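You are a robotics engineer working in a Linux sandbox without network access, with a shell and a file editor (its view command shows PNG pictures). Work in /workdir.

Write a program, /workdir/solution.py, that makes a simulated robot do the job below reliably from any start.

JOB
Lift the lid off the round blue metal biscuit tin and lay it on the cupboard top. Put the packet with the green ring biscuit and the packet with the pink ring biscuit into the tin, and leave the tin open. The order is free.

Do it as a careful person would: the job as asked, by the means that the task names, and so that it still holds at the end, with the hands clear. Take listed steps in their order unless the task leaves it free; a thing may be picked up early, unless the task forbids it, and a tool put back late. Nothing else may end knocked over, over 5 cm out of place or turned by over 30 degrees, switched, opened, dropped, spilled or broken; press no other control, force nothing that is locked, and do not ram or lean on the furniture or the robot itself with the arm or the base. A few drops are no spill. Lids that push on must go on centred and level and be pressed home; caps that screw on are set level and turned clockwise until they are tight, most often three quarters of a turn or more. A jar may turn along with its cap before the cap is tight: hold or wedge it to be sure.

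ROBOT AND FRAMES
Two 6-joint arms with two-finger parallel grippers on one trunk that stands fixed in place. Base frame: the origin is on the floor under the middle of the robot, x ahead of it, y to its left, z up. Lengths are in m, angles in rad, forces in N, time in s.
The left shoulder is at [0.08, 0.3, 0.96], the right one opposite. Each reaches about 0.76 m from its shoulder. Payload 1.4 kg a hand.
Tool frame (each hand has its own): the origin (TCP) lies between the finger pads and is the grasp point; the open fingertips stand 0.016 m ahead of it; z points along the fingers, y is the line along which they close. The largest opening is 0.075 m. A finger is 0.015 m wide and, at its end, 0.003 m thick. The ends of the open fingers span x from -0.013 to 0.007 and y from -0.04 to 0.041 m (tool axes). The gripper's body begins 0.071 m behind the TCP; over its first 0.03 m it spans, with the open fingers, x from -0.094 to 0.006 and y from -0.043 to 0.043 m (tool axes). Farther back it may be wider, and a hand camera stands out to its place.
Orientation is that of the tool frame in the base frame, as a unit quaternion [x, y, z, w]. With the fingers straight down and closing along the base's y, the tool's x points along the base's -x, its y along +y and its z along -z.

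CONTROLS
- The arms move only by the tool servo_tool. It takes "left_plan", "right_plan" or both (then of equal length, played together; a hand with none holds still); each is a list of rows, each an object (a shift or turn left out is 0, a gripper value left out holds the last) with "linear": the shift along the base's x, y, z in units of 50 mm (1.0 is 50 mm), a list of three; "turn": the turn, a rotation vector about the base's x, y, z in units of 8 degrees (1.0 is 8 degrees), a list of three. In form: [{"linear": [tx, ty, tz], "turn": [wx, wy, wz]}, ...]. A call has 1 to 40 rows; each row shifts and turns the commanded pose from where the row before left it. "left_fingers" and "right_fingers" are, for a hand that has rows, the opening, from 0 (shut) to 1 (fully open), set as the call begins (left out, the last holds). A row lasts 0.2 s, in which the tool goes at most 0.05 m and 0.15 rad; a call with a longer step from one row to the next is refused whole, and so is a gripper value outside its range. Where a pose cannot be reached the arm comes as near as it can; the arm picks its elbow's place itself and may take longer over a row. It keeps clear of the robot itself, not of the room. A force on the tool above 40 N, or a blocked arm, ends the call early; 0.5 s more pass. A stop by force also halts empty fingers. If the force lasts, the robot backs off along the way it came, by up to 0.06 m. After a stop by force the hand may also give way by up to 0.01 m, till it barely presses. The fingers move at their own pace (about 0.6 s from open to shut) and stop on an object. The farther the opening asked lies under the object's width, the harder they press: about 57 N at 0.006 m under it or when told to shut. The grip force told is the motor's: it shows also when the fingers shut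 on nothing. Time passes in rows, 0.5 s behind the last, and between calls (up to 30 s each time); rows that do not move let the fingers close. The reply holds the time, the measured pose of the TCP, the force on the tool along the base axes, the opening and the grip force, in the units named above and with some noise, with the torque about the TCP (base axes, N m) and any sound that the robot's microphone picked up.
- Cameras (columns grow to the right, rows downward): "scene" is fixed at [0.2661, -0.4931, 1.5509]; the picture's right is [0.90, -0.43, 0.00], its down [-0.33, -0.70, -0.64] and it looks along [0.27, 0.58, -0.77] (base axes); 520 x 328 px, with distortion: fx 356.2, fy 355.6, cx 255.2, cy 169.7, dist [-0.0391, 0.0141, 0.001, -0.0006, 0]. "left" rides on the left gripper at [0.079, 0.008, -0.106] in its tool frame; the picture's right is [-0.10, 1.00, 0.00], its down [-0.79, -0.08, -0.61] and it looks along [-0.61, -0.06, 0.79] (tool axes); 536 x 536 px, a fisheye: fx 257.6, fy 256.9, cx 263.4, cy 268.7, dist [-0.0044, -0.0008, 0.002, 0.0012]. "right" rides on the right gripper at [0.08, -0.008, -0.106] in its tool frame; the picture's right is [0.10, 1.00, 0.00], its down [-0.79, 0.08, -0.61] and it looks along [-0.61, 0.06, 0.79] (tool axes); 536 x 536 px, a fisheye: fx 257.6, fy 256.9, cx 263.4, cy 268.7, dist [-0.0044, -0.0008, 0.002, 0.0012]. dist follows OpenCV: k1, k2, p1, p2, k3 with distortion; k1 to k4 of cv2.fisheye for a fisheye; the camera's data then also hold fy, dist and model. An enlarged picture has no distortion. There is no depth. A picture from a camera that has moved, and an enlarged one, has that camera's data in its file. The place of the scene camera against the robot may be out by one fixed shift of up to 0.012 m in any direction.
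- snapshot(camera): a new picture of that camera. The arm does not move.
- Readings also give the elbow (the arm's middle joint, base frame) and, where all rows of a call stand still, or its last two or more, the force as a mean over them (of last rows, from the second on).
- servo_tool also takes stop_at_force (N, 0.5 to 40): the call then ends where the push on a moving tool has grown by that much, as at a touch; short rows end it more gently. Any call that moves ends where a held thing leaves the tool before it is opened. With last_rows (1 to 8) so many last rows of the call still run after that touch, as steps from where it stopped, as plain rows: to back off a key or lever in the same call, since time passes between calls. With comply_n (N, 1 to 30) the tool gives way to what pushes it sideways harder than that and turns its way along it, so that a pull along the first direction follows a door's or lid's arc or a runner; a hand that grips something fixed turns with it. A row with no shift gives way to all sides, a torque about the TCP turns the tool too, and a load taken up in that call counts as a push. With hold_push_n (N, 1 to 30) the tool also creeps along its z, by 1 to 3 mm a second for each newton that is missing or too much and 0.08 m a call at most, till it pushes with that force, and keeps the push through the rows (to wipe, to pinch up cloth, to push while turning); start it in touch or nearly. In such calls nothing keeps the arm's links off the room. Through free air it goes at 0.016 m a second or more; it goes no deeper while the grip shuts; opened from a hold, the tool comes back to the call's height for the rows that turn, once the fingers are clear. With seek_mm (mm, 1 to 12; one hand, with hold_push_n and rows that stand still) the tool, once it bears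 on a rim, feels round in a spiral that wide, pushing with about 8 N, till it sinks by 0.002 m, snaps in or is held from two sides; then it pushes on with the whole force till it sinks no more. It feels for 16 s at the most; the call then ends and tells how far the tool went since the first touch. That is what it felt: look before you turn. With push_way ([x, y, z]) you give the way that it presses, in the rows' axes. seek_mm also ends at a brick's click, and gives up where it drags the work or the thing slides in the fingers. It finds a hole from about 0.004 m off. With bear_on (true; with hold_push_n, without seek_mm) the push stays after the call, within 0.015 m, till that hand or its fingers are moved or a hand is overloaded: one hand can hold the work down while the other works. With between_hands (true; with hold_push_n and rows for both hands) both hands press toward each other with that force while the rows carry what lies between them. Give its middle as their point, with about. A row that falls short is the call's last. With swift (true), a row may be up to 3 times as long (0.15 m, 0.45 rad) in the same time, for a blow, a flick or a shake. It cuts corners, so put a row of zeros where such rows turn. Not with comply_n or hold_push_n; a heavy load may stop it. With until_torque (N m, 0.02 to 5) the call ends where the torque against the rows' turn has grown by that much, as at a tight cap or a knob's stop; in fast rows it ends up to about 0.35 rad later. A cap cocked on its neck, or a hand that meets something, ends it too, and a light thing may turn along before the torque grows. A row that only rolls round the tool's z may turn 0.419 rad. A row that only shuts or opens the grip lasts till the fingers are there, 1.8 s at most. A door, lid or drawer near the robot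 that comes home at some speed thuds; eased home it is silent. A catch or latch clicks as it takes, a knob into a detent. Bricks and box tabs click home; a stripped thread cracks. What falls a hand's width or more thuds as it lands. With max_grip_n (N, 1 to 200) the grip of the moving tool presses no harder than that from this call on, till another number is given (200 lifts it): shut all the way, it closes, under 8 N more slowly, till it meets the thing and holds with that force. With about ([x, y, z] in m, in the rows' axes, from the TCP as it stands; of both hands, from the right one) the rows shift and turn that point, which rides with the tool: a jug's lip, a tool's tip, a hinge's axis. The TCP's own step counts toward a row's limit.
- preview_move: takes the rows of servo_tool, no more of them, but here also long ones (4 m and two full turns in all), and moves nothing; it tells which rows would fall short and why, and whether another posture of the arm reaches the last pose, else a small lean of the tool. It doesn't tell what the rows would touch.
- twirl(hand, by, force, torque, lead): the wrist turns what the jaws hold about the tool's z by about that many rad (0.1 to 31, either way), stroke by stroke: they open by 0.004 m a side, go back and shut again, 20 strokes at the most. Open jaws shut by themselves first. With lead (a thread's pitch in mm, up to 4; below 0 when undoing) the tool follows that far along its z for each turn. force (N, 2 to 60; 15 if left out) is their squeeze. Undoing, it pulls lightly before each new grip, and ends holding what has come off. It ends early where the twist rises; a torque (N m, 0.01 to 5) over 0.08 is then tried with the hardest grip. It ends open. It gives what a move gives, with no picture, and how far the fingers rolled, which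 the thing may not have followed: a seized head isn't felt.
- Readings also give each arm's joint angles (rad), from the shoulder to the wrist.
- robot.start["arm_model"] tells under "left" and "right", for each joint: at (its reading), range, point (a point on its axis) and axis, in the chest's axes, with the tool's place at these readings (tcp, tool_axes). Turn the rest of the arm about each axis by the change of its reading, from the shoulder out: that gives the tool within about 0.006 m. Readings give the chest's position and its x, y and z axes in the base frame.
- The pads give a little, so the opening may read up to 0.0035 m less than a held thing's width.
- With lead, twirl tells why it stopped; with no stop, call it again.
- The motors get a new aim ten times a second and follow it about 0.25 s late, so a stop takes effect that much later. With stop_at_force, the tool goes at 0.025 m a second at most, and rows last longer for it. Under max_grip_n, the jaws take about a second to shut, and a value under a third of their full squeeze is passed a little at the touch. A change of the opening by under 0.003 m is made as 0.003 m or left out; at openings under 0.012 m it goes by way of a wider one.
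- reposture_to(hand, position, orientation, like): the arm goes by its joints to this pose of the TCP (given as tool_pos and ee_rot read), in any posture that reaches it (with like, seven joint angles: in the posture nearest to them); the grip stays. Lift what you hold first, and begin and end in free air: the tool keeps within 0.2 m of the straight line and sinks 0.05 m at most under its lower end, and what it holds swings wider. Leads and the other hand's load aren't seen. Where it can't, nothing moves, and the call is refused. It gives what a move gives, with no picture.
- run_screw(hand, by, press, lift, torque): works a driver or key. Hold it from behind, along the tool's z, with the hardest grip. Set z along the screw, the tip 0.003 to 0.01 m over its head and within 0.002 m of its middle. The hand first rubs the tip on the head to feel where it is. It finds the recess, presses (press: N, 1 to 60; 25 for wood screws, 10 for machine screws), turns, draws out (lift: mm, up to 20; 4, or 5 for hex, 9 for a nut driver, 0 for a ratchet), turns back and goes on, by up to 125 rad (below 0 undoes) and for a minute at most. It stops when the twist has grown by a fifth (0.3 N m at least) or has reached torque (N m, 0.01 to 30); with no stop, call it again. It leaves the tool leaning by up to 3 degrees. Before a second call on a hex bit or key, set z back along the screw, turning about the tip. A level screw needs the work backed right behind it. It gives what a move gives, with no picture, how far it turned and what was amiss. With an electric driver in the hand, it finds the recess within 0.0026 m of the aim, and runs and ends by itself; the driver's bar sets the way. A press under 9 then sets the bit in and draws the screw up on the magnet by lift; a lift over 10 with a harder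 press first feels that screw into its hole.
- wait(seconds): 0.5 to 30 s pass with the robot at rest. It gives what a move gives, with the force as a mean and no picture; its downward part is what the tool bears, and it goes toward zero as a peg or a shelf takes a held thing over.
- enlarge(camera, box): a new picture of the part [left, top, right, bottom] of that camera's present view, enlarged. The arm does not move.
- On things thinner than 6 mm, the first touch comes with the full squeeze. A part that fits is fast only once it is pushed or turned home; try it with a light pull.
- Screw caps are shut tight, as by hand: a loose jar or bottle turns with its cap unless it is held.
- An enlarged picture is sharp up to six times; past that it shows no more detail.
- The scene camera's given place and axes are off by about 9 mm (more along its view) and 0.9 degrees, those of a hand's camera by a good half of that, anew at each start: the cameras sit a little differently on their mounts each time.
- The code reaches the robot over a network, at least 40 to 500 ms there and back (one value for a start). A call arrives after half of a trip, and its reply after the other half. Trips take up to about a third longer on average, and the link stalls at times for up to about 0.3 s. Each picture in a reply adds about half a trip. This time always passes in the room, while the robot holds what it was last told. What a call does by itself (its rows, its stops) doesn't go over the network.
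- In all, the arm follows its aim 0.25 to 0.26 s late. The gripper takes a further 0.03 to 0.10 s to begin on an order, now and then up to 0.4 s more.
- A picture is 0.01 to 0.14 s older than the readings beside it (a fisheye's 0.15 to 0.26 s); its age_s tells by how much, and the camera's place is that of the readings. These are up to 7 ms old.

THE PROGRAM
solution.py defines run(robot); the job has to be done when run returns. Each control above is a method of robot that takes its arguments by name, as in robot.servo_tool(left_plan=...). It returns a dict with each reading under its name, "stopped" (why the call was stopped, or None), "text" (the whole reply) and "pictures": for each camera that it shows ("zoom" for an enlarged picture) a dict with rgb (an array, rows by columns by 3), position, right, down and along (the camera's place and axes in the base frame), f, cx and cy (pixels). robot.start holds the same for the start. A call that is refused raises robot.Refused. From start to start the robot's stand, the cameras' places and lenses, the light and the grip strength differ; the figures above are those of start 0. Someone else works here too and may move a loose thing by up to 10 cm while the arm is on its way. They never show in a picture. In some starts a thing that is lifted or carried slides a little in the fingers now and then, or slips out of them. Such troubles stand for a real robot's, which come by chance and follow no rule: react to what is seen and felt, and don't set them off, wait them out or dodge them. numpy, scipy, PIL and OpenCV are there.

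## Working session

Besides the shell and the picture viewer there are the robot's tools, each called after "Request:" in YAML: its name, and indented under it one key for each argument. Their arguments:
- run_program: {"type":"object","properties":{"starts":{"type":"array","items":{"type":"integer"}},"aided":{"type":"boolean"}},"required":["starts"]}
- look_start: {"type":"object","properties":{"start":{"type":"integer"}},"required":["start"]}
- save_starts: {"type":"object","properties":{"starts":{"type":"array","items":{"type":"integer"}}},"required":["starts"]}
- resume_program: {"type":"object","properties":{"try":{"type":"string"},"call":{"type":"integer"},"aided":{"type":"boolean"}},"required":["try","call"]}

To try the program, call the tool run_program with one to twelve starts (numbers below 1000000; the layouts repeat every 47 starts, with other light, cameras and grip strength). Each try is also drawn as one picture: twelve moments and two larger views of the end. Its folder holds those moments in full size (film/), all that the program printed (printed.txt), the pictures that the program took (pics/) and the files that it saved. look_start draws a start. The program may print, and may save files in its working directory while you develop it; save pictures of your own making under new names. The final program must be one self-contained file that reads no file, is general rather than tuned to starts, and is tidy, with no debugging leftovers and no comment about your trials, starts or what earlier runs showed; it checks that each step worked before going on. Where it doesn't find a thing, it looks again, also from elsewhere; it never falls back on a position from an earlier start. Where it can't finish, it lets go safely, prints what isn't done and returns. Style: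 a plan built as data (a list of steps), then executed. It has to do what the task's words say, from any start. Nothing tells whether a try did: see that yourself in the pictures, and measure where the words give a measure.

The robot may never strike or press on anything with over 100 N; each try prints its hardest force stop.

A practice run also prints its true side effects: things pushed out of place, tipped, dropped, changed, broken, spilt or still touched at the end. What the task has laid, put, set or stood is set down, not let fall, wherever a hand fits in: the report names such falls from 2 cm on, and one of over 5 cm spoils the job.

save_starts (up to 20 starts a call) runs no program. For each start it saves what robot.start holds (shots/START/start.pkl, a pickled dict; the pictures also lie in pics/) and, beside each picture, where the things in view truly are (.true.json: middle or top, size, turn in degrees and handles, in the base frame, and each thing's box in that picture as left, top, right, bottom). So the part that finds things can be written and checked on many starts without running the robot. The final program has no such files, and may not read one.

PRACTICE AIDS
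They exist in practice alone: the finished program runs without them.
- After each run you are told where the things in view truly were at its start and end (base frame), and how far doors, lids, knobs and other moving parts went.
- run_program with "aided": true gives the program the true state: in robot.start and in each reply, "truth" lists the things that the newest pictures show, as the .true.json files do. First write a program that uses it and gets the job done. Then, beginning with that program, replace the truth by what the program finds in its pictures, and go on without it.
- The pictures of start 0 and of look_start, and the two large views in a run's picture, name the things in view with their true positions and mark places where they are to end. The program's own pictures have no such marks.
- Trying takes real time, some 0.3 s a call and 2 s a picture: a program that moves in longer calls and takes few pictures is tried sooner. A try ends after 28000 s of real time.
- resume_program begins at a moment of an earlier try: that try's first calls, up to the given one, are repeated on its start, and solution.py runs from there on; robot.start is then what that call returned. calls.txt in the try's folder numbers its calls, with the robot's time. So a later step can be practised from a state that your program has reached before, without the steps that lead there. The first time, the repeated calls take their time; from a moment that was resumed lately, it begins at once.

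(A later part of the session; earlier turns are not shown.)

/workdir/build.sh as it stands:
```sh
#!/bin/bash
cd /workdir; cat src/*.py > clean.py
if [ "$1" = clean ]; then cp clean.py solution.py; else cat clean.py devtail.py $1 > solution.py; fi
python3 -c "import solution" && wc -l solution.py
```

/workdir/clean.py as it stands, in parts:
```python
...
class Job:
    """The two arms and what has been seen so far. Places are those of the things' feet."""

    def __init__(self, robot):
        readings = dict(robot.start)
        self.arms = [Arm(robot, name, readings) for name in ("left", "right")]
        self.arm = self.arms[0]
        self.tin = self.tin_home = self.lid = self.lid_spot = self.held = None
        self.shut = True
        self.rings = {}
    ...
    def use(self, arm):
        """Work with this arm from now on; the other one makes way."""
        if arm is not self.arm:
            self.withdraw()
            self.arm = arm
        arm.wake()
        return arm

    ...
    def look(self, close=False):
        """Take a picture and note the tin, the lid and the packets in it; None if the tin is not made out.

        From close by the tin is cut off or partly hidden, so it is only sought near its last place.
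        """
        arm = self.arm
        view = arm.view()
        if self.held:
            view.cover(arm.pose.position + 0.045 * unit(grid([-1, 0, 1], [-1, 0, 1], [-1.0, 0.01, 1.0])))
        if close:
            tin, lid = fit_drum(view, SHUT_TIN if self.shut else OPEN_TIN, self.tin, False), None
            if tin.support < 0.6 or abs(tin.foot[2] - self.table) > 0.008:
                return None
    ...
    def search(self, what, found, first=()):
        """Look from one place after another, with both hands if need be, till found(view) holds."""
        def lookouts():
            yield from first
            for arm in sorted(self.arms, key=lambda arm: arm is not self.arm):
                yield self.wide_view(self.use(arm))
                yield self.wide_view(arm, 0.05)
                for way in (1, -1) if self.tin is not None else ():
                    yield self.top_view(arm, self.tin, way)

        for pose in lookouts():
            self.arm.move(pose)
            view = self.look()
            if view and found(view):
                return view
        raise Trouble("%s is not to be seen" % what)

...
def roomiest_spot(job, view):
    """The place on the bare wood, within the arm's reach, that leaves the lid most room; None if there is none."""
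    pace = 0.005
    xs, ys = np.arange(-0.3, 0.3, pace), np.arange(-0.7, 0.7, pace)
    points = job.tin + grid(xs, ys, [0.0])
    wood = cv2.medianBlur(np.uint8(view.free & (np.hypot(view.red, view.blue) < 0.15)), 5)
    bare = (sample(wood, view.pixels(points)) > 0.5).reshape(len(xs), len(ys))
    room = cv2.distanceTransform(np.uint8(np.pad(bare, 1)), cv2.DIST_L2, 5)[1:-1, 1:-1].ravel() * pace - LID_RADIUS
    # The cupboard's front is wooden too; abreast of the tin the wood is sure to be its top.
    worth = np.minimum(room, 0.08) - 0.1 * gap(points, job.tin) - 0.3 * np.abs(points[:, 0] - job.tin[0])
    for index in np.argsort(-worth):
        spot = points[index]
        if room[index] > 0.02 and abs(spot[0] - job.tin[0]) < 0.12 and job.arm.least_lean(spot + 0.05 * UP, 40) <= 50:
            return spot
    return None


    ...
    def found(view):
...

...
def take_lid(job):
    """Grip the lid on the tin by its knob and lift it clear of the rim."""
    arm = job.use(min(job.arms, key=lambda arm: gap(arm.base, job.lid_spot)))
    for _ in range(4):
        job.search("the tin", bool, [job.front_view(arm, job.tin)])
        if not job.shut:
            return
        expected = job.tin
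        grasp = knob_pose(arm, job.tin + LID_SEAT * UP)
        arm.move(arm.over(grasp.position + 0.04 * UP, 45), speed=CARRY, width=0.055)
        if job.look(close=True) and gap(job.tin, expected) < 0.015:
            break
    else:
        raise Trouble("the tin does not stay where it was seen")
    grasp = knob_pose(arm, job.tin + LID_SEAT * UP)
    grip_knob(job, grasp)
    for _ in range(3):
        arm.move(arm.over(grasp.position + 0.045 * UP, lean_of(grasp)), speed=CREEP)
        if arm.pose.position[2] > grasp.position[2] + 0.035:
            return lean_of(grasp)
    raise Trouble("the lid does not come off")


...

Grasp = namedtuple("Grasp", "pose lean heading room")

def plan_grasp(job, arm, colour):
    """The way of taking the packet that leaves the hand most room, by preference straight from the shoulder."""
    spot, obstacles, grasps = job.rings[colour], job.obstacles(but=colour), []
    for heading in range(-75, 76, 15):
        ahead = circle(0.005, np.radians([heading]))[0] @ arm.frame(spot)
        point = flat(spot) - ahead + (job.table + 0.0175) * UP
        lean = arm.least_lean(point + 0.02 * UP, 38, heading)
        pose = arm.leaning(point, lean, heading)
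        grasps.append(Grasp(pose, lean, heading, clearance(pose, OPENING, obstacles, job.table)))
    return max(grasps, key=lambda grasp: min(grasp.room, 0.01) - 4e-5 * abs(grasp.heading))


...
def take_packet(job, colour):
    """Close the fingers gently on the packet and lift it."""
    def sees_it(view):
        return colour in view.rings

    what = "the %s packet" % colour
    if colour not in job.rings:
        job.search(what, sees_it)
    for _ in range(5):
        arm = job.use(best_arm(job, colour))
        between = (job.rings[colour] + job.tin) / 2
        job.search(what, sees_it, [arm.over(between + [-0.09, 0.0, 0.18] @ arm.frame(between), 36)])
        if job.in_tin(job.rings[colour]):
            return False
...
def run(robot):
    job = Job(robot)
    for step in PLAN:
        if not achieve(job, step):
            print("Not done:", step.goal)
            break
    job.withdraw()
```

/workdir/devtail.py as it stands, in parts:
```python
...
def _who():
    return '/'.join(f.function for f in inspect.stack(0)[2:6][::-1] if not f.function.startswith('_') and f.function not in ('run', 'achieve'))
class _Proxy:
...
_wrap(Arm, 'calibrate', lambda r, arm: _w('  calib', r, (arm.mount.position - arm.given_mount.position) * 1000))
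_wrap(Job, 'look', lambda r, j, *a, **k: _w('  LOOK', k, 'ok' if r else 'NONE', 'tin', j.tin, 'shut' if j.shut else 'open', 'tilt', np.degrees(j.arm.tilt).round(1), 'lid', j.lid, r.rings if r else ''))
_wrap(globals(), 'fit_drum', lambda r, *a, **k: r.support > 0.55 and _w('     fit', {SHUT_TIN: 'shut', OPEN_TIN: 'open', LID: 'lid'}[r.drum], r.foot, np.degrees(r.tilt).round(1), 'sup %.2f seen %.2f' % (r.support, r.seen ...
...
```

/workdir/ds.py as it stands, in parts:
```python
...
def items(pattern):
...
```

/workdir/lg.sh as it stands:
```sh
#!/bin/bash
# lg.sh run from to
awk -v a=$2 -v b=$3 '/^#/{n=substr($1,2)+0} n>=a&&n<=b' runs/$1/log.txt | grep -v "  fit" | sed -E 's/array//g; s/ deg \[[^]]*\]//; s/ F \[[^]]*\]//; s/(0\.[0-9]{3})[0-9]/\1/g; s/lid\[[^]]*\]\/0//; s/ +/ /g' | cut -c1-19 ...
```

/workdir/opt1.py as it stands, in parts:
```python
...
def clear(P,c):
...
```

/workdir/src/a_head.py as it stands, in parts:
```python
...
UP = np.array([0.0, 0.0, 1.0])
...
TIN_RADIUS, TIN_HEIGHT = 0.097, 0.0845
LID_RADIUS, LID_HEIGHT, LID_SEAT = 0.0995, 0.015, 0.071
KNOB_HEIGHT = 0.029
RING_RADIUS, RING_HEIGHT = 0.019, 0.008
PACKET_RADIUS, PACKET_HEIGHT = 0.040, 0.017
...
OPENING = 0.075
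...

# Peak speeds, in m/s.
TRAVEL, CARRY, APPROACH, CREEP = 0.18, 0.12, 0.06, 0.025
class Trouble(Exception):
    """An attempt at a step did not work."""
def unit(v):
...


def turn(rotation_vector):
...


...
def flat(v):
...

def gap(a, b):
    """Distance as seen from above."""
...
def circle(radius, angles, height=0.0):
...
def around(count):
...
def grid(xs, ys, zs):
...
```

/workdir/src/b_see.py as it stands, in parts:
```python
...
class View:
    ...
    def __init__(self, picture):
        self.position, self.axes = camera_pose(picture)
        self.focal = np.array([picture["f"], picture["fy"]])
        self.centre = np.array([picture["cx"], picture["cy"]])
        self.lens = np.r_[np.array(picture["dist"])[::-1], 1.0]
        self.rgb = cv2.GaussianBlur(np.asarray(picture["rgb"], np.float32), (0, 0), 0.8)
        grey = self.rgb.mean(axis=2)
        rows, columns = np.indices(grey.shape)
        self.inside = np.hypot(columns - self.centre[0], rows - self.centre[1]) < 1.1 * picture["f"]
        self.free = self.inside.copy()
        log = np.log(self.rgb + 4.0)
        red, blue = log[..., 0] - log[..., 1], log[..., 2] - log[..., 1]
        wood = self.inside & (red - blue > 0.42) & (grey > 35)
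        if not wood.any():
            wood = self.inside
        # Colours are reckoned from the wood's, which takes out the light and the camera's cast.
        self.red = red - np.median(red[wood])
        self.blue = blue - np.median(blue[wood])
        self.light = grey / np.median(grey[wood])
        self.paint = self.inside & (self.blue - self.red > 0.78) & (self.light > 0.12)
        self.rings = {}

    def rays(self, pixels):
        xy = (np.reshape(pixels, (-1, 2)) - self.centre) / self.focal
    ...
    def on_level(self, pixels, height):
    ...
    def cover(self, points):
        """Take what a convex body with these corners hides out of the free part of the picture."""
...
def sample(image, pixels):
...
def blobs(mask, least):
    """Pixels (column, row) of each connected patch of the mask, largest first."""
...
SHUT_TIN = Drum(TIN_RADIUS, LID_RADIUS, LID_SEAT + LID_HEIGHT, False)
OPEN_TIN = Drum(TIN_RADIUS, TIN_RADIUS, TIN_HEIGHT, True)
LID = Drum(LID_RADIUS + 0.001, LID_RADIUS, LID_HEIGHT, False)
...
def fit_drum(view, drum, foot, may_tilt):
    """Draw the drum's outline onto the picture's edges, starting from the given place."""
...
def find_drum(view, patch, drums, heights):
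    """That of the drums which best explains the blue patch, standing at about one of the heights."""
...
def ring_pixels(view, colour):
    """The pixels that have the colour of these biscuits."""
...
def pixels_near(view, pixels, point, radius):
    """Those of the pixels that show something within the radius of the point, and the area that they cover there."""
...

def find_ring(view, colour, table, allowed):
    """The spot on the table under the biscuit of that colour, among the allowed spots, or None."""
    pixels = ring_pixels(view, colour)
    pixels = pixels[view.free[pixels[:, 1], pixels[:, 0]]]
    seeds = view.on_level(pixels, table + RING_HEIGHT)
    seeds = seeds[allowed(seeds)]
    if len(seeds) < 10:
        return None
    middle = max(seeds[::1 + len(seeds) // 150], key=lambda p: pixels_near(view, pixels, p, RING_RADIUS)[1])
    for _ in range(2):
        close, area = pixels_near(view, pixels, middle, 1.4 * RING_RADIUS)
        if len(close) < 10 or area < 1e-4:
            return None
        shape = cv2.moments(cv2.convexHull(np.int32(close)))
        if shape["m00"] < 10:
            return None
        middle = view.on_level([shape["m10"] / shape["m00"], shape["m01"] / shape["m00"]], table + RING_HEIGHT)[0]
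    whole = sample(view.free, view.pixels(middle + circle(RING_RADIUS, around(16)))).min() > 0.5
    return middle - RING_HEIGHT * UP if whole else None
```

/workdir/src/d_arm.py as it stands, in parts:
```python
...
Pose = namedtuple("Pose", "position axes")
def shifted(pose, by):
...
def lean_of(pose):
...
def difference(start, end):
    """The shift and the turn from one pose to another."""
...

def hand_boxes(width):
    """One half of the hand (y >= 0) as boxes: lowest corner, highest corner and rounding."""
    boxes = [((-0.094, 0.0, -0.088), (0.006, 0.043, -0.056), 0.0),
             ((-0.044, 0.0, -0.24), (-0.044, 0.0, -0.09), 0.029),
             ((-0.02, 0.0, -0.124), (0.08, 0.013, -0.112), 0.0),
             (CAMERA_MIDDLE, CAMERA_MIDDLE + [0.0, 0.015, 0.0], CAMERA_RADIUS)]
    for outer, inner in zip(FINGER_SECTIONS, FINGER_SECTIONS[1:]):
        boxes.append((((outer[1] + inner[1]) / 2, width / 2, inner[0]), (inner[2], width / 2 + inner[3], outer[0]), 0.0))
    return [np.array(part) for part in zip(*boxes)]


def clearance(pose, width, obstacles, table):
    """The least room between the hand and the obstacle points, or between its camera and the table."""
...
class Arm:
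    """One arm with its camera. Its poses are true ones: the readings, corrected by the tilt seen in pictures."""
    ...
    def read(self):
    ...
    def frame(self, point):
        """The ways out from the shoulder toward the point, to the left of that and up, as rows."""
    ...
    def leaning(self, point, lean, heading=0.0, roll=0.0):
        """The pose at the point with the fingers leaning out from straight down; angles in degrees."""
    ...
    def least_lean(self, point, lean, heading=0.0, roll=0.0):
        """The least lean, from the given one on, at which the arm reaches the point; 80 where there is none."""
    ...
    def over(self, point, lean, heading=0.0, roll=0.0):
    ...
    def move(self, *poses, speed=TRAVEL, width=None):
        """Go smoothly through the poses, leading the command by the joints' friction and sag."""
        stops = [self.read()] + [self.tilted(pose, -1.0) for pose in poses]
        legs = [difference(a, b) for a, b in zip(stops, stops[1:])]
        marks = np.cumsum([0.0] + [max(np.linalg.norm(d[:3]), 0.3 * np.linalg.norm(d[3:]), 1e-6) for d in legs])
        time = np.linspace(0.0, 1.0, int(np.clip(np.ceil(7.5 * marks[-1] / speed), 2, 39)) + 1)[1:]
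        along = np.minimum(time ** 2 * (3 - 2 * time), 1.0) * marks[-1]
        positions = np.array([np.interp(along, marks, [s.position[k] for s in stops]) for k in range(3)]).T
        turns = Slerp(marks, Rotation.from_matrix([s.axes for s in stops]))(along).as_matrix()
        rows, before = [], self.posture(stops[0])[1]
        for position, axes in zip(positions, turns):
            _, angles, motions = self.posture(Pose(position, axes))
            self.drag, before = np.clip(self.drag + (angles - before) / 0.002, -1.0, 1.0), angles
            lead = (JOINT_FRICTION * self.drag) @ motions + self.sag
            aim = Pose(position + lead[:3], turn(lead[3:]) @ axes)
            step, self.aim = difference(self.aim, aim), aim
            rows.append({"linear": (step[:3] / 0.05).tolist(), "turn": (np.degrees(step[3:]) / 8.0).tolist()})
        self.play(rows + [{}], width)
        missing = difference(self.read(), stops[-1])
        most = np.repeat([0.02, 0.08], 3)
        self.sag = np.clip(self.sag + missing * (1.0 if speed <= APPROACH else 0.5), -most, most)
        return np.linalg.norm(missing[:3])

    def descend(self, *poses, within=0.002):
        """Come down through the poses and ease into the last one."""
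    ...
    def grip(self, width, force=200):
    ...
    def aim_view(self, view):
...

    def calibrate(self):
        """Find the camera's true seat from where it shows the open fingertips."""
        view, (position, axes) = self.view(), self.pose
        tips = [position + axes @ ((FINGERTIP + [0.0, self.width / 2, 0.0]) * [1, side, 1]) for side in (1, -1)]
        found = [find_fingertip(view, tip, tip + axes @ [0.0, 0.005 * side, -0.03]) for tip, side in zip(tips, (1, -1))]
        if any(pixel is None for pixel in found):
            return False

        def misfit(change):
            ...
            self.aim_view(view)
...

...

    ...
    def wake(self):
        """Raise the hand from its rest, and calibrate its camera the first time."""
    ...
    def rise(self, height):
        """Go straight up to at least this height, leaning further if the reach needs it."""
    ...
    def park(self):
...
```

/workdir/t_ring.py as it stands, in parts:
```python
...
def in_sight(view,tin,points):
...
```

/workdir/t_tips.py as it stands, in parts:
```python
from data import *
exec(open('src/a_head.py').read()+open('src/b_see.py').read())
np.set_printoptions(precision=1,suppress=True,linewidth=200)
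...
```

```bash
cd /workdir && mkdir -p old/src1 && cp src/* old/src1/ && python3 - <<'E'
import re
s=open('src/b_see.py').read()
i=s.index('def find_ring(')
s=s[:i]+'''def in_sight(view, tin, points):
    """For low points on the tin's floor or around the tin, whether neither its wall nor the hand hides them."""
    to_rim = np.minimum((tin[2] + TIN_HEIGHT - points[:, 2:]) / (view.position[2] - points[:, 2:]), 1.0)
    off = np.array([gap(points + share * to_rim * (view.position - points), tin) for share in np.linspace(-0.1, 1.0, 8)])
    past_wall = (off.max(axis=0) < TIN_RADIUS - 0.003) | (off.min(axis=0) > TIN_RADIUS + 0.005)
    return past_wall & (off[0] < 0.4) & (sample(view.free, view.pixels(points)) > 0.5)


def find_ring(view, colour, tin):
    """The spot under the biscuit of that colour, in the tin or on the wood around it, or None."""
    pixels, level = ring_pixels(view, colour), tin[2] + RING_HEIGHT
    pixels = pixels[in_sight(view, tin, view.on_level(pixels, level))]
    if len(pixels) < 10:
        return None
    middle = max(view.on_level(pixels[::1 + len(pixels) // 150], level),
                 key=lambda point: pixels_near(view, pixels, point, RING_RADIUS)[1])
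    for _ in range(2):
        close, area = pixels_near(view, pixels, middle, 1.4 * RING_RADIUS)
        if len(close) < 10 or area < 1.5e-4:
            return None
        shape = cv2.moments(cv2.convexHull(np.int32(close)))
        if shape["m00"] < 10:
            return None
        middle = view.on_level([shape["m10"] / shape["m00"], shape["m01"] / shape["m00"]], level)[0]
    spot = middle - RING_HEIGHT * UP
    if pixels_near(view, pixels, middle, 2.2 * RING_RADIUS)[1] > 1.4 * area:
        return None
    if gap(spot, tin) < TIN_RADIUS:
        return spot
    whole = in_sight(view, tin, middle + circle(0.8 * RING_RADIUS, around(16))).all()
    on_wood = sample(view.wood, view.pixels(spot + circle(0.045, around(24)))).mean() > 0.3
    return spot if whole and on_wood else None

'''
s=s.replace('''        self.rings = {}

    def rays''','''        self.wood = self.inside & (np.hypot(self.red, self.blue) < 0.15)
        self.shows = set()

    def rays''')
s=s.replace('''        wood = self.inside & (red - blue > 0.42) & (grey > 35)
        if not wood.any():
            wood = self.inside
''','''        brown = self.inside & (red - blue > 0.42) & (grey > 35)
        if not brown.any():
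            brown = self.inside
''').replace('red[wood]','red[brown]').replace('blue[wood]','blue[brown]').replace('grey[wood]','grey[brown]')
open('src/b_see.py','w').write(s)

s=open('src/d_arm.py').read()
s=s.replace('''            aim = Pose(position + lead[:3], turn(lead[3:]) @ axes)
            step, self.aim = difference(self.aim, aim), aim
''','''            step = difference(self.aim, stepped(Pose(position, axes), lead))
            step /= max(1.0, np.linalg.norm(step[:3]) / 0.048, np.linalg.norm(step[3:]) / 0.145)
            self.aim = stepped(self.aim, step)
''')
s=s.replace('''def hand_boxes''','''def stepped(pose, step):
    return Pose(pose.position + step[:3], turn(step[3:]) @ pose.axes)


def hand_boxes''')
open('src/d_arm.py','w').write(s)
E
cat > src/e_job.py <<'E'

# ---------------------------------------------------------------- what is where

class Job:
    """The two arms and what has been seen so far. Places are those of the things' feet."""

    def __init__(self, robot):
        readings = dict(robot.start)
        self.arms = [Arm(robot, name, readings) for name in ("left", "right")]
        self.arm = self.arms[0]
        self.tin = self.tin_home = self.lid = self.lid_spot = None
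        self.shut = True
        self.rings = {}
        self.held = self.taken_at = None

    @property
    def table(self):
        return self.tin[2]

    def in_tin(self, spot):
        return gap(spot, self.tin) < TIN_RADIUS

    def use(self, arm):
        """Work with this arm from now on; the other one makes way."""
        if arm is not self.arm:
            self.withdraw()
            self.arm = arm
        arm.wake()
        return arm

    def get_clear(self):
        if self.arm.out and self.tin is not None:
            self.arm.rise(self.table + 0.15)

    def withdraw(self):
        self.get_clear()
        self.arm.park()

    def look(self, close=False):
        """Take a picture and note the tin, the lid and the packets in it; None if the tin is not made out.

        From close by, and from straight above, the tin is only sought near its last place.
        """
        view = self.arm.view()
        if self.held:
            view.cover(self.arm.pose.position + 0.045 * unit(grid([-1, 0, 1], [-1, 0, 1], [-1.0, 0.01, 1.0])))
        heights = np.arange(0.66, 0.92, 0.02) if self.tin is None else [self.table]
        patches = [] if close else blobs(view.paint & view.free, 600)[:3]
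        fits = [find_drum(view, patch, (SHUT_TIN, OPEN_TIN, LID), heights) for patch in patches]
        if self.tin is not None:
            fits.append(fit_drum(view, SHUT_TIN if self.shut else OPEN_TIN, self.tin, not close))
        fits = [fit for fit in fits if self.is_credible(fit, close)]
        tin = next((fit for fit in fits if fit.drum != LID), None)
        lid = next((fit for fit in fits if fit.drum == LID), None)
        if tin is None:
            return None
        corrected = self.arm.level(view, tin.tilt)
        self.note_tin(corrected(tin.foot), tin.drum == SHUT_TIN)
        if lid:
            self.lid = view.on_level(view.pixels(corrected(lid.foot)), self.table)[0]
            view.shows.add("lid")
        for colour in {"pink", "green", "yellow"} - {self.held}:
            spot = find_ring(view, colour, self.tin)
            if spot is not None and not (self.shut and self.in_tin(spot)):
                self.rings[colour] = spot
                view.shows.add(colour)
        return view

    def is_credible(self, fit, close):
        if close:
            return fit.support > 0.6 and abs(fit.foot[2] - self.table) < 0.008
        standing = self.tin is None or abs(fit.foot[2] - self.table) < 0.035
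        return standing and fit.support > 0.7 and fit.seen > 0.55 and np.linalg.norm(fit.tilt) < 0.17

    def note_tin(self, foot, shut):
        """What lies in the tin goes with it."""
        self.rings = {colour: spot + (foot - self.tin) * self.in_tin(spot) for colour, spot in self.rings.items()}
        self.tin, self.shut = foot, shut
        if self.tin_home is None:
            self.tin_home = foot

    def lookout(self, point, back, up, lean, roll=0.0):
        """A pose of the hand so far short of the point and above it; rolled, the hand goes to one side."""
        aside = 0.07 * np.sin(np.radians(roll))
        return self.arm.over(point + [-back, aside, up] @ self.arm.frame(point), lean, roll=roll)

    def before(self, point):
        """The low pose from which a tin or a lid at the point is seen whole."""
        return self.lookout(point, 0.135, 0.18, 42)

    def search(self, what, found, *first):
        """Look from one place after another, with both hands if they are free, till found(view) holds."""
        def lookouts():
            yield from first
            for arm in [self.arm] + [arm for arm in self.arms if arm is not self.arm and not self.held]:
                self.use(arm)
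                for across in (0.2, 0.05):
                    yield arm.over(np.array([0.53, across * arm.side, 1.06]), 30)
                if self.tin is not None and not self.held:
                    yield self.lookout(self.tin, 0.095, 0.235, 38, 90.0 * arm.side)

        for pose in lookouts():
            self.arm.move(pose, speed=CARRY if self.held else TRAVEL)
            view = self.look()
            if view and found(view):
                return view
        raise Trouble("%s is not to be seen" % what)

    def find_packet(self, colour, *first):
        self.search("the %s packet" % colour, lambda view: colour in view.shows, *first)
        return self.rings[colour]

    def obstacles(self, but=None):
        points = [self.tin + circle(TIN_RADIUS, around(90), height) for height in (0.02, 0.04, 0.06, TIN_HEIGHT)]
        if self.lid is not None:
            points += [self.lid + circle(radius, around(40), LID_HEIGHT) for radius in (0.04, 0.07, LID_RADIUS)]
            points.append(self.lid + circle(0.01, around(6), KNOB_HEIGHT + 0.005))
        for colour, spot in self.rings.items():
            if colour != but:
                points += [flat(spot) + circle(radius, around(12), self.table + PACKET_HEIGHT) for radius in (0.01, 0.022)]
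        return np.vstack(points)

    def still_holds(self, view=None):
        """The opening tells whether the knob is in the fingers, and a picture whether a packet is."""
        if self.held == "lid":
            there = 0.012 < self.arm.width < 0.027
        else:
            view, (position, axes) = view or self.arm.view(), self.arm.pose
            there = pixels_near(view, ring_pixels(view, self.held), position + 0.008 * axes[:, 2], 0.03)[1] > 1.2e-4
        return there

    def check_hold(self, view=None):
        if not self.still_holds(view):
            raise Trouble("it is not in the fingers")

    def let_go(self, width):
        self.held = None
        self.arm.grip(width)


# ---------------------------------------------------------------- the lid

def roomiest_spot(job, view):
    """The place on the bare wood, within the arm's reach, that leaves the lid most room; None if there is none."""
    pace = 0.005
    xs, ys = np.arange(-0.3, 0.3, pace), np.arange(-0.7, 0.7, pace)
    points = flat(job.tin_home) + grid(xs, ys, [job.table])
    wood = cv2.medianBlur(np.uint8(view.free & view.wood), 5)
    bare = (sample(wood, view.pixels(points)) > 0.5).reshape(len(xs), len(ys))
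    room = cv2.distanceTransform(np.uint8(np.pad(bare, 1)), cv2.DIST_L2, 5)[1:-1, 1:-1].ravel() * pace - LID_RADIUS
    # The cupboard's front is wooden too; abreast of the tin the wood is sure to be its top.
    astray = np.abs(points[:, 0] - job.tin_home[0])
    worth = np.minimum(room, 0.08) - 0.1 * gap(points, job.tin) - 0.3 * astray
    for index in np.argsort(-worth):
        if room[index] > 0.02 and astray[index] < 0.12 and job.arm.least_lean(points[index] + 0.05 * UP, 40) <= 50:
            return points[index]
    return None


def knob_pose(job):
    lid = job.tin + LID_SEAT * UP if job.shut else job.lid
    point = lid + (KNOB_HEIGHT + 0.0025) * UP - 0.005 * job.arm.frame(lid)[0]
    return job.arm.leaning(point, job.arm.least_lean(point + 0.025 * UP, 45))


def take_lid(job, thing):
    """Find room for the lid, then grip it by its knob and lift it clear."""
    def shows_room(view):
        job.lid_spot = roomiest_spot(job, view)
        return job.lid_spot is not None and (job.shut or "lid" in view.shows)

    job.search("the lid, with room to lay it,", shows_room)
    arm, expected = job.arm, knob_pose(job).position
    job.search("the tin", bool, job.before(flat(expected) + job.table * UP))
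    if job.arm is not arm or gap(knob_pose(job).position, expected) > 0.03:
        raise Trouble("the lid is not where it was")
    expected = knob_pose(job).position
    arm.move(arm.over(expected + 0.04 * UP, 45), speed=CARRY, width=0.055)
    if job.shut and not (job.look(close=True) and gap(knob_pose(job).position, expected) < 0.015):
        raise Trouble("the lid is not where it was")
    grasp = knob_pose(job)
    arm.descend(grasp)
    arm.grip(0.0)
    job.held, job.taken_at, job.lid = thing, grasp, None
    for _ in range(3):
        job.check_hold()
        arm.move(arm.over(grasp.position + 0.045 * UP, lean_of(grasp)), speed=CREEP)
        if arm.pose.position[2] > grasp.position[2] + 0.035:
            return
    job.let_go(0.055)
    raise Trouble("the lid does not come off")


def lay_lid(job, thing):
    """Carry the lid to its spot, let it down there and see that it lies beside the open tin."""
    arm, level_lean = job.arm, lean_of(job.taken_at)
    spot = flat(job.lid_spot) + job.table * UP
    knob = spot + (KNOB_HEIGHT + 0.0025) * UP
    lean = min(level_lean, 50)
    arm.move(arm.over(flat(knob) + arm.pose.position[2] * UP, level_lean), speed=CARRY)
    job.check_hold()
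    dip = LID_RADIUS * np.sin(np.radians(level_lean - lean))
    arm.move(arm.over(knob + (dip + 0.012) * UP, lean), speed=APPROACH)
    # In a light grip the lid can swivel till it lies flat.
    arm.grip(0.0, force=10)
    arm.descend(arm.over(knob, lean), within=0.006)
    job.let_go(0.055)
    arm.rise(job.table + 0.1)
    job.search("the lid", lambda view: thing in view.shows, job.before(spot))


# ---------------------------------------------------------------- the packets

Grasp = namedtuple("Grasp", "pose lean heading room")


def plan_grasp(job, arm, colour):
    """The way of taking the packet that leaves the hand most room, by preference straight from the shoulder."""
    spot, obstacles, grasps = job.rings[colour], job.obstacles(but=colour), []
    for heading in range(-75, 76, 15):
        ahead = circle(0.005, np.radians([heading]))[0] @ arm.frame(spot)
        point = flat(spot) - ahead + (job.table + GRASP_HEIGHT) * UP
        lean = arm.least_lean(point + 0.02 * UP, 38, heading)
        pose = arm.leaning(point, lean, heading)
        grasps.append(Grasp(pose, lean, heading, clearance(pose, OPENING, obstacles, job.table)))
    return max(grasps, key=lambda grasp: min(grasp.room, 0.01) - 4e-5 * abs(grasp.heading))


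def packing_pose(arm, tin, side=0.0, height=RELEASE_HEIGHT):
    """The hand over the tin's floor, where the near wall nests between its fingers and its camera."""
    return arm.over(tin + [-0.006, 0.02 * side, height] @ arm.frame(tin), 40)


def excess_lean(arm, tin):
    """Above zero, the arm only reaches the tin's floor with the hand too flat to get in."""
    return lean_of(packing_pose(arm, tin)) - FLATTEST_IN_TIN


def best_arm(job, colour):
    def worth(arm):
        awkward = np.clip(excess_lean(arm, job.tin) + 2, 0, 10)
        return min(plan_grasp(job, arm, colour).room, 0.005) - 0.001 * awkward + 0.0015 * (arm is job.arm)

    return max(job.arms, key=worth)


def draw_tin(job):
    """Hook the fingers over the tin's near wall and slide it into reach, toward where it first stood."""
    def goal(arm):
        place = job.tin
        while excess_lean(arm, place) > -6:
            place = place - 0.003 * arm.frame(place)[0]
        return place

    job.use(min(job.arms, key=lambda arm: gap(goal(arm), job.tin_home) + (excess_lean(arm, job.tin) <= 0)))
    job.search("the tin", bool, job.before(job.tin))
    arm = job.arm
    hooks = [place + [0.04 - TIN_RADIUS, 0.0, TIN_HEIGHT - 0.012] @ arm.frame(place) for place in (job.tin, goal(arm))]
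    hooks[1] = hooks[1] - 0.012 * arm.frame(job.tin)[0]
    arm.move(arm.over(hooks[0] + 0.055 * UP, 42), speed=CARRY, width=0.04)
    arm.move(arm.over(hooks[0], 42), speed=APPROACH)
    arm.move(*[arm.over(point, 42) for point in np.linspace(*hooks, 4)[1:]], speed=APPROACH)
    job.get_clear()


def sight_packet(job, colour):
    """See the packet together with the tin."""
    if colour not in job.rings:
        return job.find_packet(colour)
    return job.find_packet(colour, job.lookout((job.rings[colour] + job.tin) / 2, 0.09, 0.18, 36))


def take_packet(job, colour):
    """With an arm that also reaches into the tin, close the fingers gently on the packet and lift it."""
    put_back(job)
    for turn_to_choose in (True, False) * 2:
        if job.in_tin(sight_packet(job, colour)):
            return
        if turn_to_choose and best_arm(job, colour) is not job.arm:
            job.use(best_arm(job, colour))
        elif excess_lean(job.arm, job.tin) > 0:
            draw_tin(job)
        else:
            break
    else:
        raise Trouble("the tin is out of reach")
    arm, expected = job.arm, job.rings[colour]
    grasp = plan_grasp(job, arm, colour)
    if grasp.room < -0.01:
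        raise Trouble("the hand has no room at the packet")
    arm.move(*[arm.over(grasp.pose.position + rise * UP, grasp.lean, grasp.heading) for rise in (0.12, 0.055)],
             speed=CARRY, width=OPENING)
    view = job.look(close=True)
    if not (view and colour in view.shows and gap(job.rings[colour], expected) < 0.015):
        raise Trouble("the packet or the tin is not where it was")
    grasp = plan_grasp(job, arm, colour)
    arm.descend(grasp.pose)
    arm.grip(0.032, force=6)
    job.held, job.taken_at = colour, grasp.pose
    del job.rings[colour]
    arm.move(arm.over(grasp.pose.position + 0.11 * UP, grasp.lean, grasp.heading), speed=CARRY)
    job.check_hold()


def put_in_tin(job, colour):
    """Let the packet down onto the free side of the tin's floor and see that it lies there."""
    arm = job.arm
    job.check_hold(job.search("the tin", bool, job.before(job.tin)))
    if excess_lean(arm, job.tin) > 2:
        put_back(job)
        raise Trouble("the tin is out of reach")
    expected = job.tin
    others = [spot for spot in job.rings.values() if job.in_tin(spot)]
    side = -np.copysign(1.0, (others[0] - job.tin) @ arm.frame(job.tin)[1]) if others else -arm.side
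    arm.move(packing_pose(arm, job.tin, side, 0.13), speed=CARRY)
    view = job.look(close=True)
    if not view or gap(job.tin, expected) > 0.015:
        raise Trouble("the tin is not where it was")
    job.check_hold(view)
    way = [packing_pose(arm, job.tin, side, height) for height in (0.13, 0.1, 0.06, RELEASE_HEIGHT)]
    arm.descend(*way[1:], within=0.008)
    job.let_go(0.068)
    arm.move(*way[-2::-1], speed=APPROACH)
    job.find_packet(colour, job.lookout(job.tin, 0.1, 0.26, 40))


def put_back(job):
    """Set what the hand holds down on the cupboard top: a packet where it was taken, the lid on its spot."""
    if job.held:
        arm, pose = job.arm, job.taken_at
        if job.held == "lid":
            pose = arm.over(flat(job.lid_spot) + (job.table + KNOB_HEIGHT + 0.008) * UP, 48)
        job.get_clear()
        arm.move(arm.over(flat(pose.position) + (job.table + 0.15) * UP, lean_of(pose)), speed=CARRY)
        arm.descend(shifted(pose, 0.06 * UP), shifted(pose, 0.006 * UP), within=0.008)
        job.let_go(OPENING)
        arm.move(shifted(pose, 0.04 * UP), speed=APPROACH)
        job.get_clear()


# ---------------------------------------------------------------- the plan

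def is_held(job, thing):
    return job.held == thing


def is_placed(job, thing):
    """Whether the thing was last seen where it is to end: the lid clear of all else, a packet in the tin."""
    if thing != "lid":
        return thing in job.rings and job.in_tin(job.rings[thing])
    return (not job.shut and job.lid is not None and gap(job.lid, job.tin) > TIN_RADIUS + LID_RADIUS - 0.01
            and all(gap(job.lid, spot) > LID_RADIUS + 0.01 for spot in job.rings.values()))


def is_taken(job, thing):
    return is_held(job, thing) or is_placed(job, thing)


def can_be_taken(job, thing):
    return job.held is None if thing == "lid" else not job.shut


Step = namedtuple("Step", "name thing ready act done")
PLAN = [
    Step("lift the lid off the tin", "lid", can_be_taken, take_lid, is_taken),
    Step("lay the lid on the cupboard top", "lid", is_held, lay_lid, is_placed),
    Step("pick up the pink packet", "pink", can_be_taken, take_packet, is_taken),
    Step("put the pink packet into the tin", "pink", is_held, put_in_tin, is_placed),
    Step("pick up the green packet", "green", can_be_taken, take_packet, is_taken),
    Step("put the green packet into the tin", "green", is_held, put_in_tin, is_placed),
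]
ATTEMPTS = 5


def undone(job):
    return [step for step in PLAN if not step.done(job, step.thing)]


def recover(job):
    """After a failed attempt, open the fingers if they are empty and get clear of the things."""
    if job.held == "lid" and not job.still_holds():
        job.let_go(0.055)
    job.get_clear()
    if job.held and not job.still_holds():
        job.let_go(OPENING)


def run(robot):
    job = Job(robot)

    def attempt(name, act, *arguments):
        try:
            act(job, *arguments)
            return True
        except (Trouble, robot.Refused) as trouble:
            print("Could not %s: %s" % (name, trouble))
            return False

    attempts_left = dict.fromkeys(PLAN, ATTEMPTS)
    while True:
        step = next((step for step in undone(job) if attempts_left[step] and step.ready(job, step.thing)), None)
        if step is None:
            break
        attempts_left[step] -= 1
        if not attempt(step.name, step.act, step.thing):
            attempt("get the hand clear", recover)
    if not attempt("set down what the hand holds", put_back):
        attempt("let go", Job.let_go, OPENING)
    attempt("draw the hand back", Job.withdraw)
    for step in undone(job):
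        print("Not done:", step.name)
E
python3 - <<'E'
s=open('/workdir/src/d_arm.py').read()
s=s.replace('''    def calibrate(self):''','''    def level(self, view, tilt):
        """Take the tilt that an upright thing has in the view for the hand's own.

        Returns the function that corrects places which were found in the view before.
        """
        position, axes = view.position, view.axes
        self.tilt = self.tilt - self.frame(self.pose.position) @ tilt
        self.aim_view(view)
        return lambda point: view.position + view.axes @ ((point - position) @ axes)

    def calibrate(self):''')
open('/workdir/src/d_arm.py','w').write(s)
s=open('/workdir/src/a_head.py').read()
s=s.replace('''# Peak speeds''','''# Heights of the grasp point over the cupboard top, in m, and the hand's flattest lean in the tin, in degrees.
GRASP_HEIGHT, RELEASE_HEIGHT = 0.0175, 0.029
FLATTEST_IN_TIN = 55.5

# Peak speeds''')
open('/workdir/src/a_head.py','w').write(s)
s=open('/workdir/devtail.py').read()
s=s.replace("r.rings if r else ''","{c: j.rings[c][:2] for c in sorted(r.shows) if c != 'lid'} if r else ''").replace("('run', 'achieve')","('run', 'attempt', 'lookouts')")
open('/workdir/devtail.py','w').write(s)
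E
./build.sh
```

```text
1019 solution.py
```

Request:
run_program:
  starts: [1,2,6,11]
  aided: true

```text
start 1: the program ran to its end; ended at 120 s after 62 calls; force stops 0; side effects: none; picture: runs/018_start1/film.png
truly, at the start (base frame, m): biscuit tin middle [0.68, 0.05, 0.842], turned 0.0 degrees; sample packet middle [0.57, 0.18, 0.809], turned 0.0 degrees; sample packet middle [0.535, 0.09, 0.809], turned 0.0 degrees; four-ring packet middle [0.6, -0.13, 0.807], turned 0.0 degrees; lid middle [0.68, 0.05, 0.888], turned 0.0 degrees
truly, at the end (base frame, m): biscuit tin middle [0.675, 0.053, 0.842], turned 0.0 degrees; sample packet middle [0.68, 0.065, 0.815]; sample packet middle [0.662, 0.013, 0.814]; four-ring packet middle [0.6, -0.13, 0.807], turned 0.0 degrees; lid middle [0.686, 0.349, 0.817], turned 26.0 degrees
truly, parts that move: left stock cupboard door turns from 0 (shut) to 108 (open) degrees: 0 at the start, 0 to 0 on the way, 0 at the end; right stock cupboard door turns from 0 (shut) to 108 (open) degrees: 0 at the start, 0 to 0 on the way, 0 at the end

start 2: the program ran to its end; ended at 128 s after 65 calls; force stops 0; side effects: none; picture: runs/018_start2/film.png
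truly, at the start (base frame, m): biscuit tin middle [0.68, 0.0, 0.842], turned 0.0 degrees; sample packet middle [0.57, 0.13, 0.809], turned 0.0 degrees; sample packet middle [0.535, 0.04, 0.809], turned 0.0 degrees; four-ring packet middle [0.6, -0.18, 0.807], turned 0.0 degrees; lid middle [0.68, 0.0, 0.888], turned 0.0 degrees
truly, at the end (base frame, m): biscuit tin middle [0.669, 0.006, 0.842], turned 1.0 degrees; sample packet middle [0.681, 0.016, 0.815]; sample packet middle [0.651, -0.04, 0.814]; four-ring packet middle [0.6, -0.18, 0.807], turned 0.0 degrees; lid middle [0.684, 0.301, 0.817], turned 25.0 degrees
truly, parts that move: left stock cupboard door turns from 0 (shut) to 108 (open) degrees: 0 at the start, 0 to 0 on the way, 0 at the end; right stock cupboard door turns from 0 (shut) to 108 (open) degrees: 0 at the start, 0 to 0 on the way, 0 at the end

start 6: the program ran to its end; ended at 173 s after 74 calls; force stops 0; side effects: none; picture: runs/018_start6/film.png
truly, at the start (base frame, m): biscuit tin middle [0.68, -0.05, 0.842], turned 0.0 degrees; sample packet middle [0.57, 0.08, 0.809], turned 0.0 degrees; sample packet middle [0.535, -0.01, 0.809], turned 0.0 degrees; four-ring packet middle [0.6, -0.23, 0.807], turned 0.0 degrees; lid middle [0.68, -0.05, 0.888], turned 0.0 degrees
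truly, at the end (base frame, m): biscuit tin middle [0.716, -0.126, 0.842], turned 1.0 degrees; sample packet middle [0.719, -0.143, 0.813]; sample packet middle [0.709, -0.082, 0.814]; four-ring packet middle [0.6, -0.23, 0.807], turned 0.0 degrees; lid middle [0.687, 0.247, 0.817], turned 24.0 degrees
truly, parts that move: left stock cupboard door turns from 0 (shut) to 108 (open) degrees: 0 at the start, 0 to 0 on the way, 0 at the end; right stock cupboard door turns from 0 (shut) to 108 (open) degrees: 0 at the start, 0 to 0 on the way, 0 at the end
Could not pick up the pink packet: the packet or the tin is not where it was

start 11: the program ran to its end; ended at 134 s after 65 calls; force stops 0; side effects: none; picture: runs/018_start11/film.png
truly, at the start (base frame, m): biscuit tin middle [0.68, 0.0, 0.842], turned 0.0 degrees; sample packet middle [0.57, 0.13, 0.809], turned 0.0 degrees; sample packet middle [0.535, 0.04, 0.809], turned 0.0 degrees; four-ring packet middle [0.6, -0.18, 0.807], turned 0.0 degrees; lid middle [0.68, 0.0, 0.888], turned 0.0 degrees
truly, at the end (base frame, m): biscuit tin middle [0.667, 0.008, 0.842], turned -1.0 degrees; sample packet middle [0.666, 0.022, 0.813]; sample packet middle [0.632, -0.023, 0.815]; four-ring packet middle [0.6, -0.18, 0.807], turned 0.0 degrees; lid middle [0.678, 0.302, 0.817], turned 26.0 degrees
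truly, parts that move: left stock cupboard door turns from 0 (shut) to 108 (open) degrees: 0 at the start, 0 to 0 on the way, 0 at the end; right stock cupboard door turns from 0 (shut) to 108 (open) degrees: 0 at the start, 0 to 0 on the way, 0 at the end
```

```bash
cd /workdir && ./lg.sh 018_start6 20 46 | cut -c1-150
```

```text
#20 t46 l lay_lid/descend to [0.683 0.257 0.837] lean 50 err [ 5. -0.7 6.5] w 0.020
#21 grip (0.055,) {} w 0.054 0.1 at [0.685 0.257 0.840]
#22 t50 l lay_lid/rise to [0.685 0.257 0.905] lean 51 err [ -7.5 -0.3 -18.8] w 0.054
#23 t53 l lay_lid/search to [0.549 0.266 0.985] lean 42 err [-2. 1.6 -4.4] w 0.054
 pic 024_left bisc[0.678, -0.049, 0.842]/0 samp[0.57, 0.08, 0.809]/0 samp[0.535, -0.01, 0.809]/0 
 LOOK {} ok tin [ 0.678 -0.045 0.802] open tilt [2.1 0.8 0. ] lid [0.688 0.252 0.802] {'green': ([0.570, 0.086]), 'pink': ([0.533, 0.000])}
#25 t57 l sight_packet/find_packet/search to [0.528 0.023 0.982] lean 36 err [-2.1 -0.7 0.2] w 0.054
 pic 026_left bisc[0.678, -0.049, 0.842]/0 samp[0.57, 0.08, 0.809]/0 samp[0.535, -0.01, 0.809]/0 
 LOOK {} ok tin [ 0.681 -0.045 0.801] open tilt [3. 0.9 0. ] lid [0.692 0.251 0.801] {'green': ([0.573, 0.086 ]), 'pink': ([ 0.537, -0.004]), 'yellow'
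#27 t62 l use/withdraw/park to [0.417 0.298 1.0256] lean 10 err [ 0.2 0.1 -2.3] w 0.054
#28 t65 r take_packet/use/wake to [ 0.417 -0.299 1.0241] lean 40 err [0.2 0.1 0.6] w 0.074
#29 t68 r take_packet/use/wake to [ 0.417 -0.299 1.0241] lean 60 err [-0.7 -0.1 1.2] w 0.074
 pic 030_right bisc[0.678, -0.049, 0.842]/0 samp[0.57, 0.08, 0.809]/0 samp[0.535, -0.01, 0.809]/0 
 calib True [ -1.096 6.8574 -10.518]
#31 t72 r sight_packet/find_packet/search to [ 0.529 -0.065 0.981] lean 36 err [-0.2 -1.4 -1.3] w 0.074
 pic 032_right bisc[0.678, -0.049, 0.842]/0 samp[0.57, 0.08, 0.809]/0 samp[0.535, -0.01, 0.809]/0 
 LOOK {} ok tin [ 0.680 -0.043 0.800] open tilt [0.4 0.3 0. ] lid [0.685 0.254 0.800] {'green': ([0.568, 0.086]), 'pink': ([ 0.535, -0.005])}
#33 t77 r take_packet to [ 0.530 -0.005 0.872] lean 38 err [1.5 1.1 2.6] w 0.074
 pic 034_right bisc[0.721, -0.123, 0.842]/0 samp[0.57, 0.08, 0.809]/0 samp[0.535, -0.01, 0.809]/0 
 LOOK {'close': True} NONE tin [ 0.680 -0.043 0.800] open tilt [0.4 0.3 0. ] lid [0.685 0.254 0.800] 
#35 t80 r recover/get_clear/rise to [ 0.530 -0.003 0.950] lean 38 err [-0.8 -0.2 -7.3] w 0.074
#36 t82 r sight_packet/find_packet/search to [ 0.527 -0.064 0.980] lean 36 err [-0.3 0.9 -1.9] w 0.074
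 pic 037_right bisc[0.721, -0.123, 0.842]/0 samp[0.57, 0.08, 0.809]/0 samp[0.535, -0.01, 0.809]/0 
 LOOK {} ok tin [ 0.724 -0.120 0.799] open tilt [0.4 0.5 0. ] lid [0.688 0.251 0.799] {'green': ([0.570, 0.083]), 'pink': ([ 0.535, -0.007])}
#38 t86 r take_packet to [ 0.531 -0.010 0.872] lean 38 err [ 1. -0.3 5.7] w 0.074
 pic 039_right bisc[0.721, -0.123, 0.842]/0 samp[0.57, 0.08, 0.809]/0 samp[0.535, -0.01, 0.809]/0 
 LOOK {'close': True} ok tin [ 0.724 -0.116 0.800] open tilt [0.4 0.5 0. ] lid [0.688 0.251 0.799] {'green': ([0.568, 0.087 ]), 'pink': ([ 0.534, -0.0
#40 t90 r take_packet/descend to [ 0.530 -0.007 0.825] lean 38 err [1.4 0.1 2.8] w 0.074
#41 t92 r take_packet/descend to [ 0.530 -0.007 0.817] lean 38 err [ 0.1 -0.4 0. ] w 0.074
#42 grip (0.032,) {'force': 6} w 0.031 0.6 at [ 0.530 -0.006 0.817]
#43 t99 r take_packet to [ 0.530 -0.007 0.927] lean 38 err [-2.5 -0.7 -8.9] w 0.031
 pic 044_right bisc[0.721, -0.123, 0.842]/0 samp[0.57, 0.08, 0.809]/0 samp[0.532, -0.01, 0.913]/None 
#45 t103 r put_in_tin/search to [ 0.593 -0.152 0.980] lean 42 err [-1.5 1.6 0.3] w 0.031
 pic 046_right bisc[0.721, -0.123, 0.842]/0 samp[0.57, 0.08, 0.809]/0 samp[0.595, -0.151, 0.977]/None 
 LOOK {} ok tin [ 0.723 -0.121 0.800] open tilt [0.6 0.5 0. ] lid [0.686 0.246 0.800] {'green': ([0.569, 0.079]), 'yellow': ([ 0.596, -0.221])}
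```

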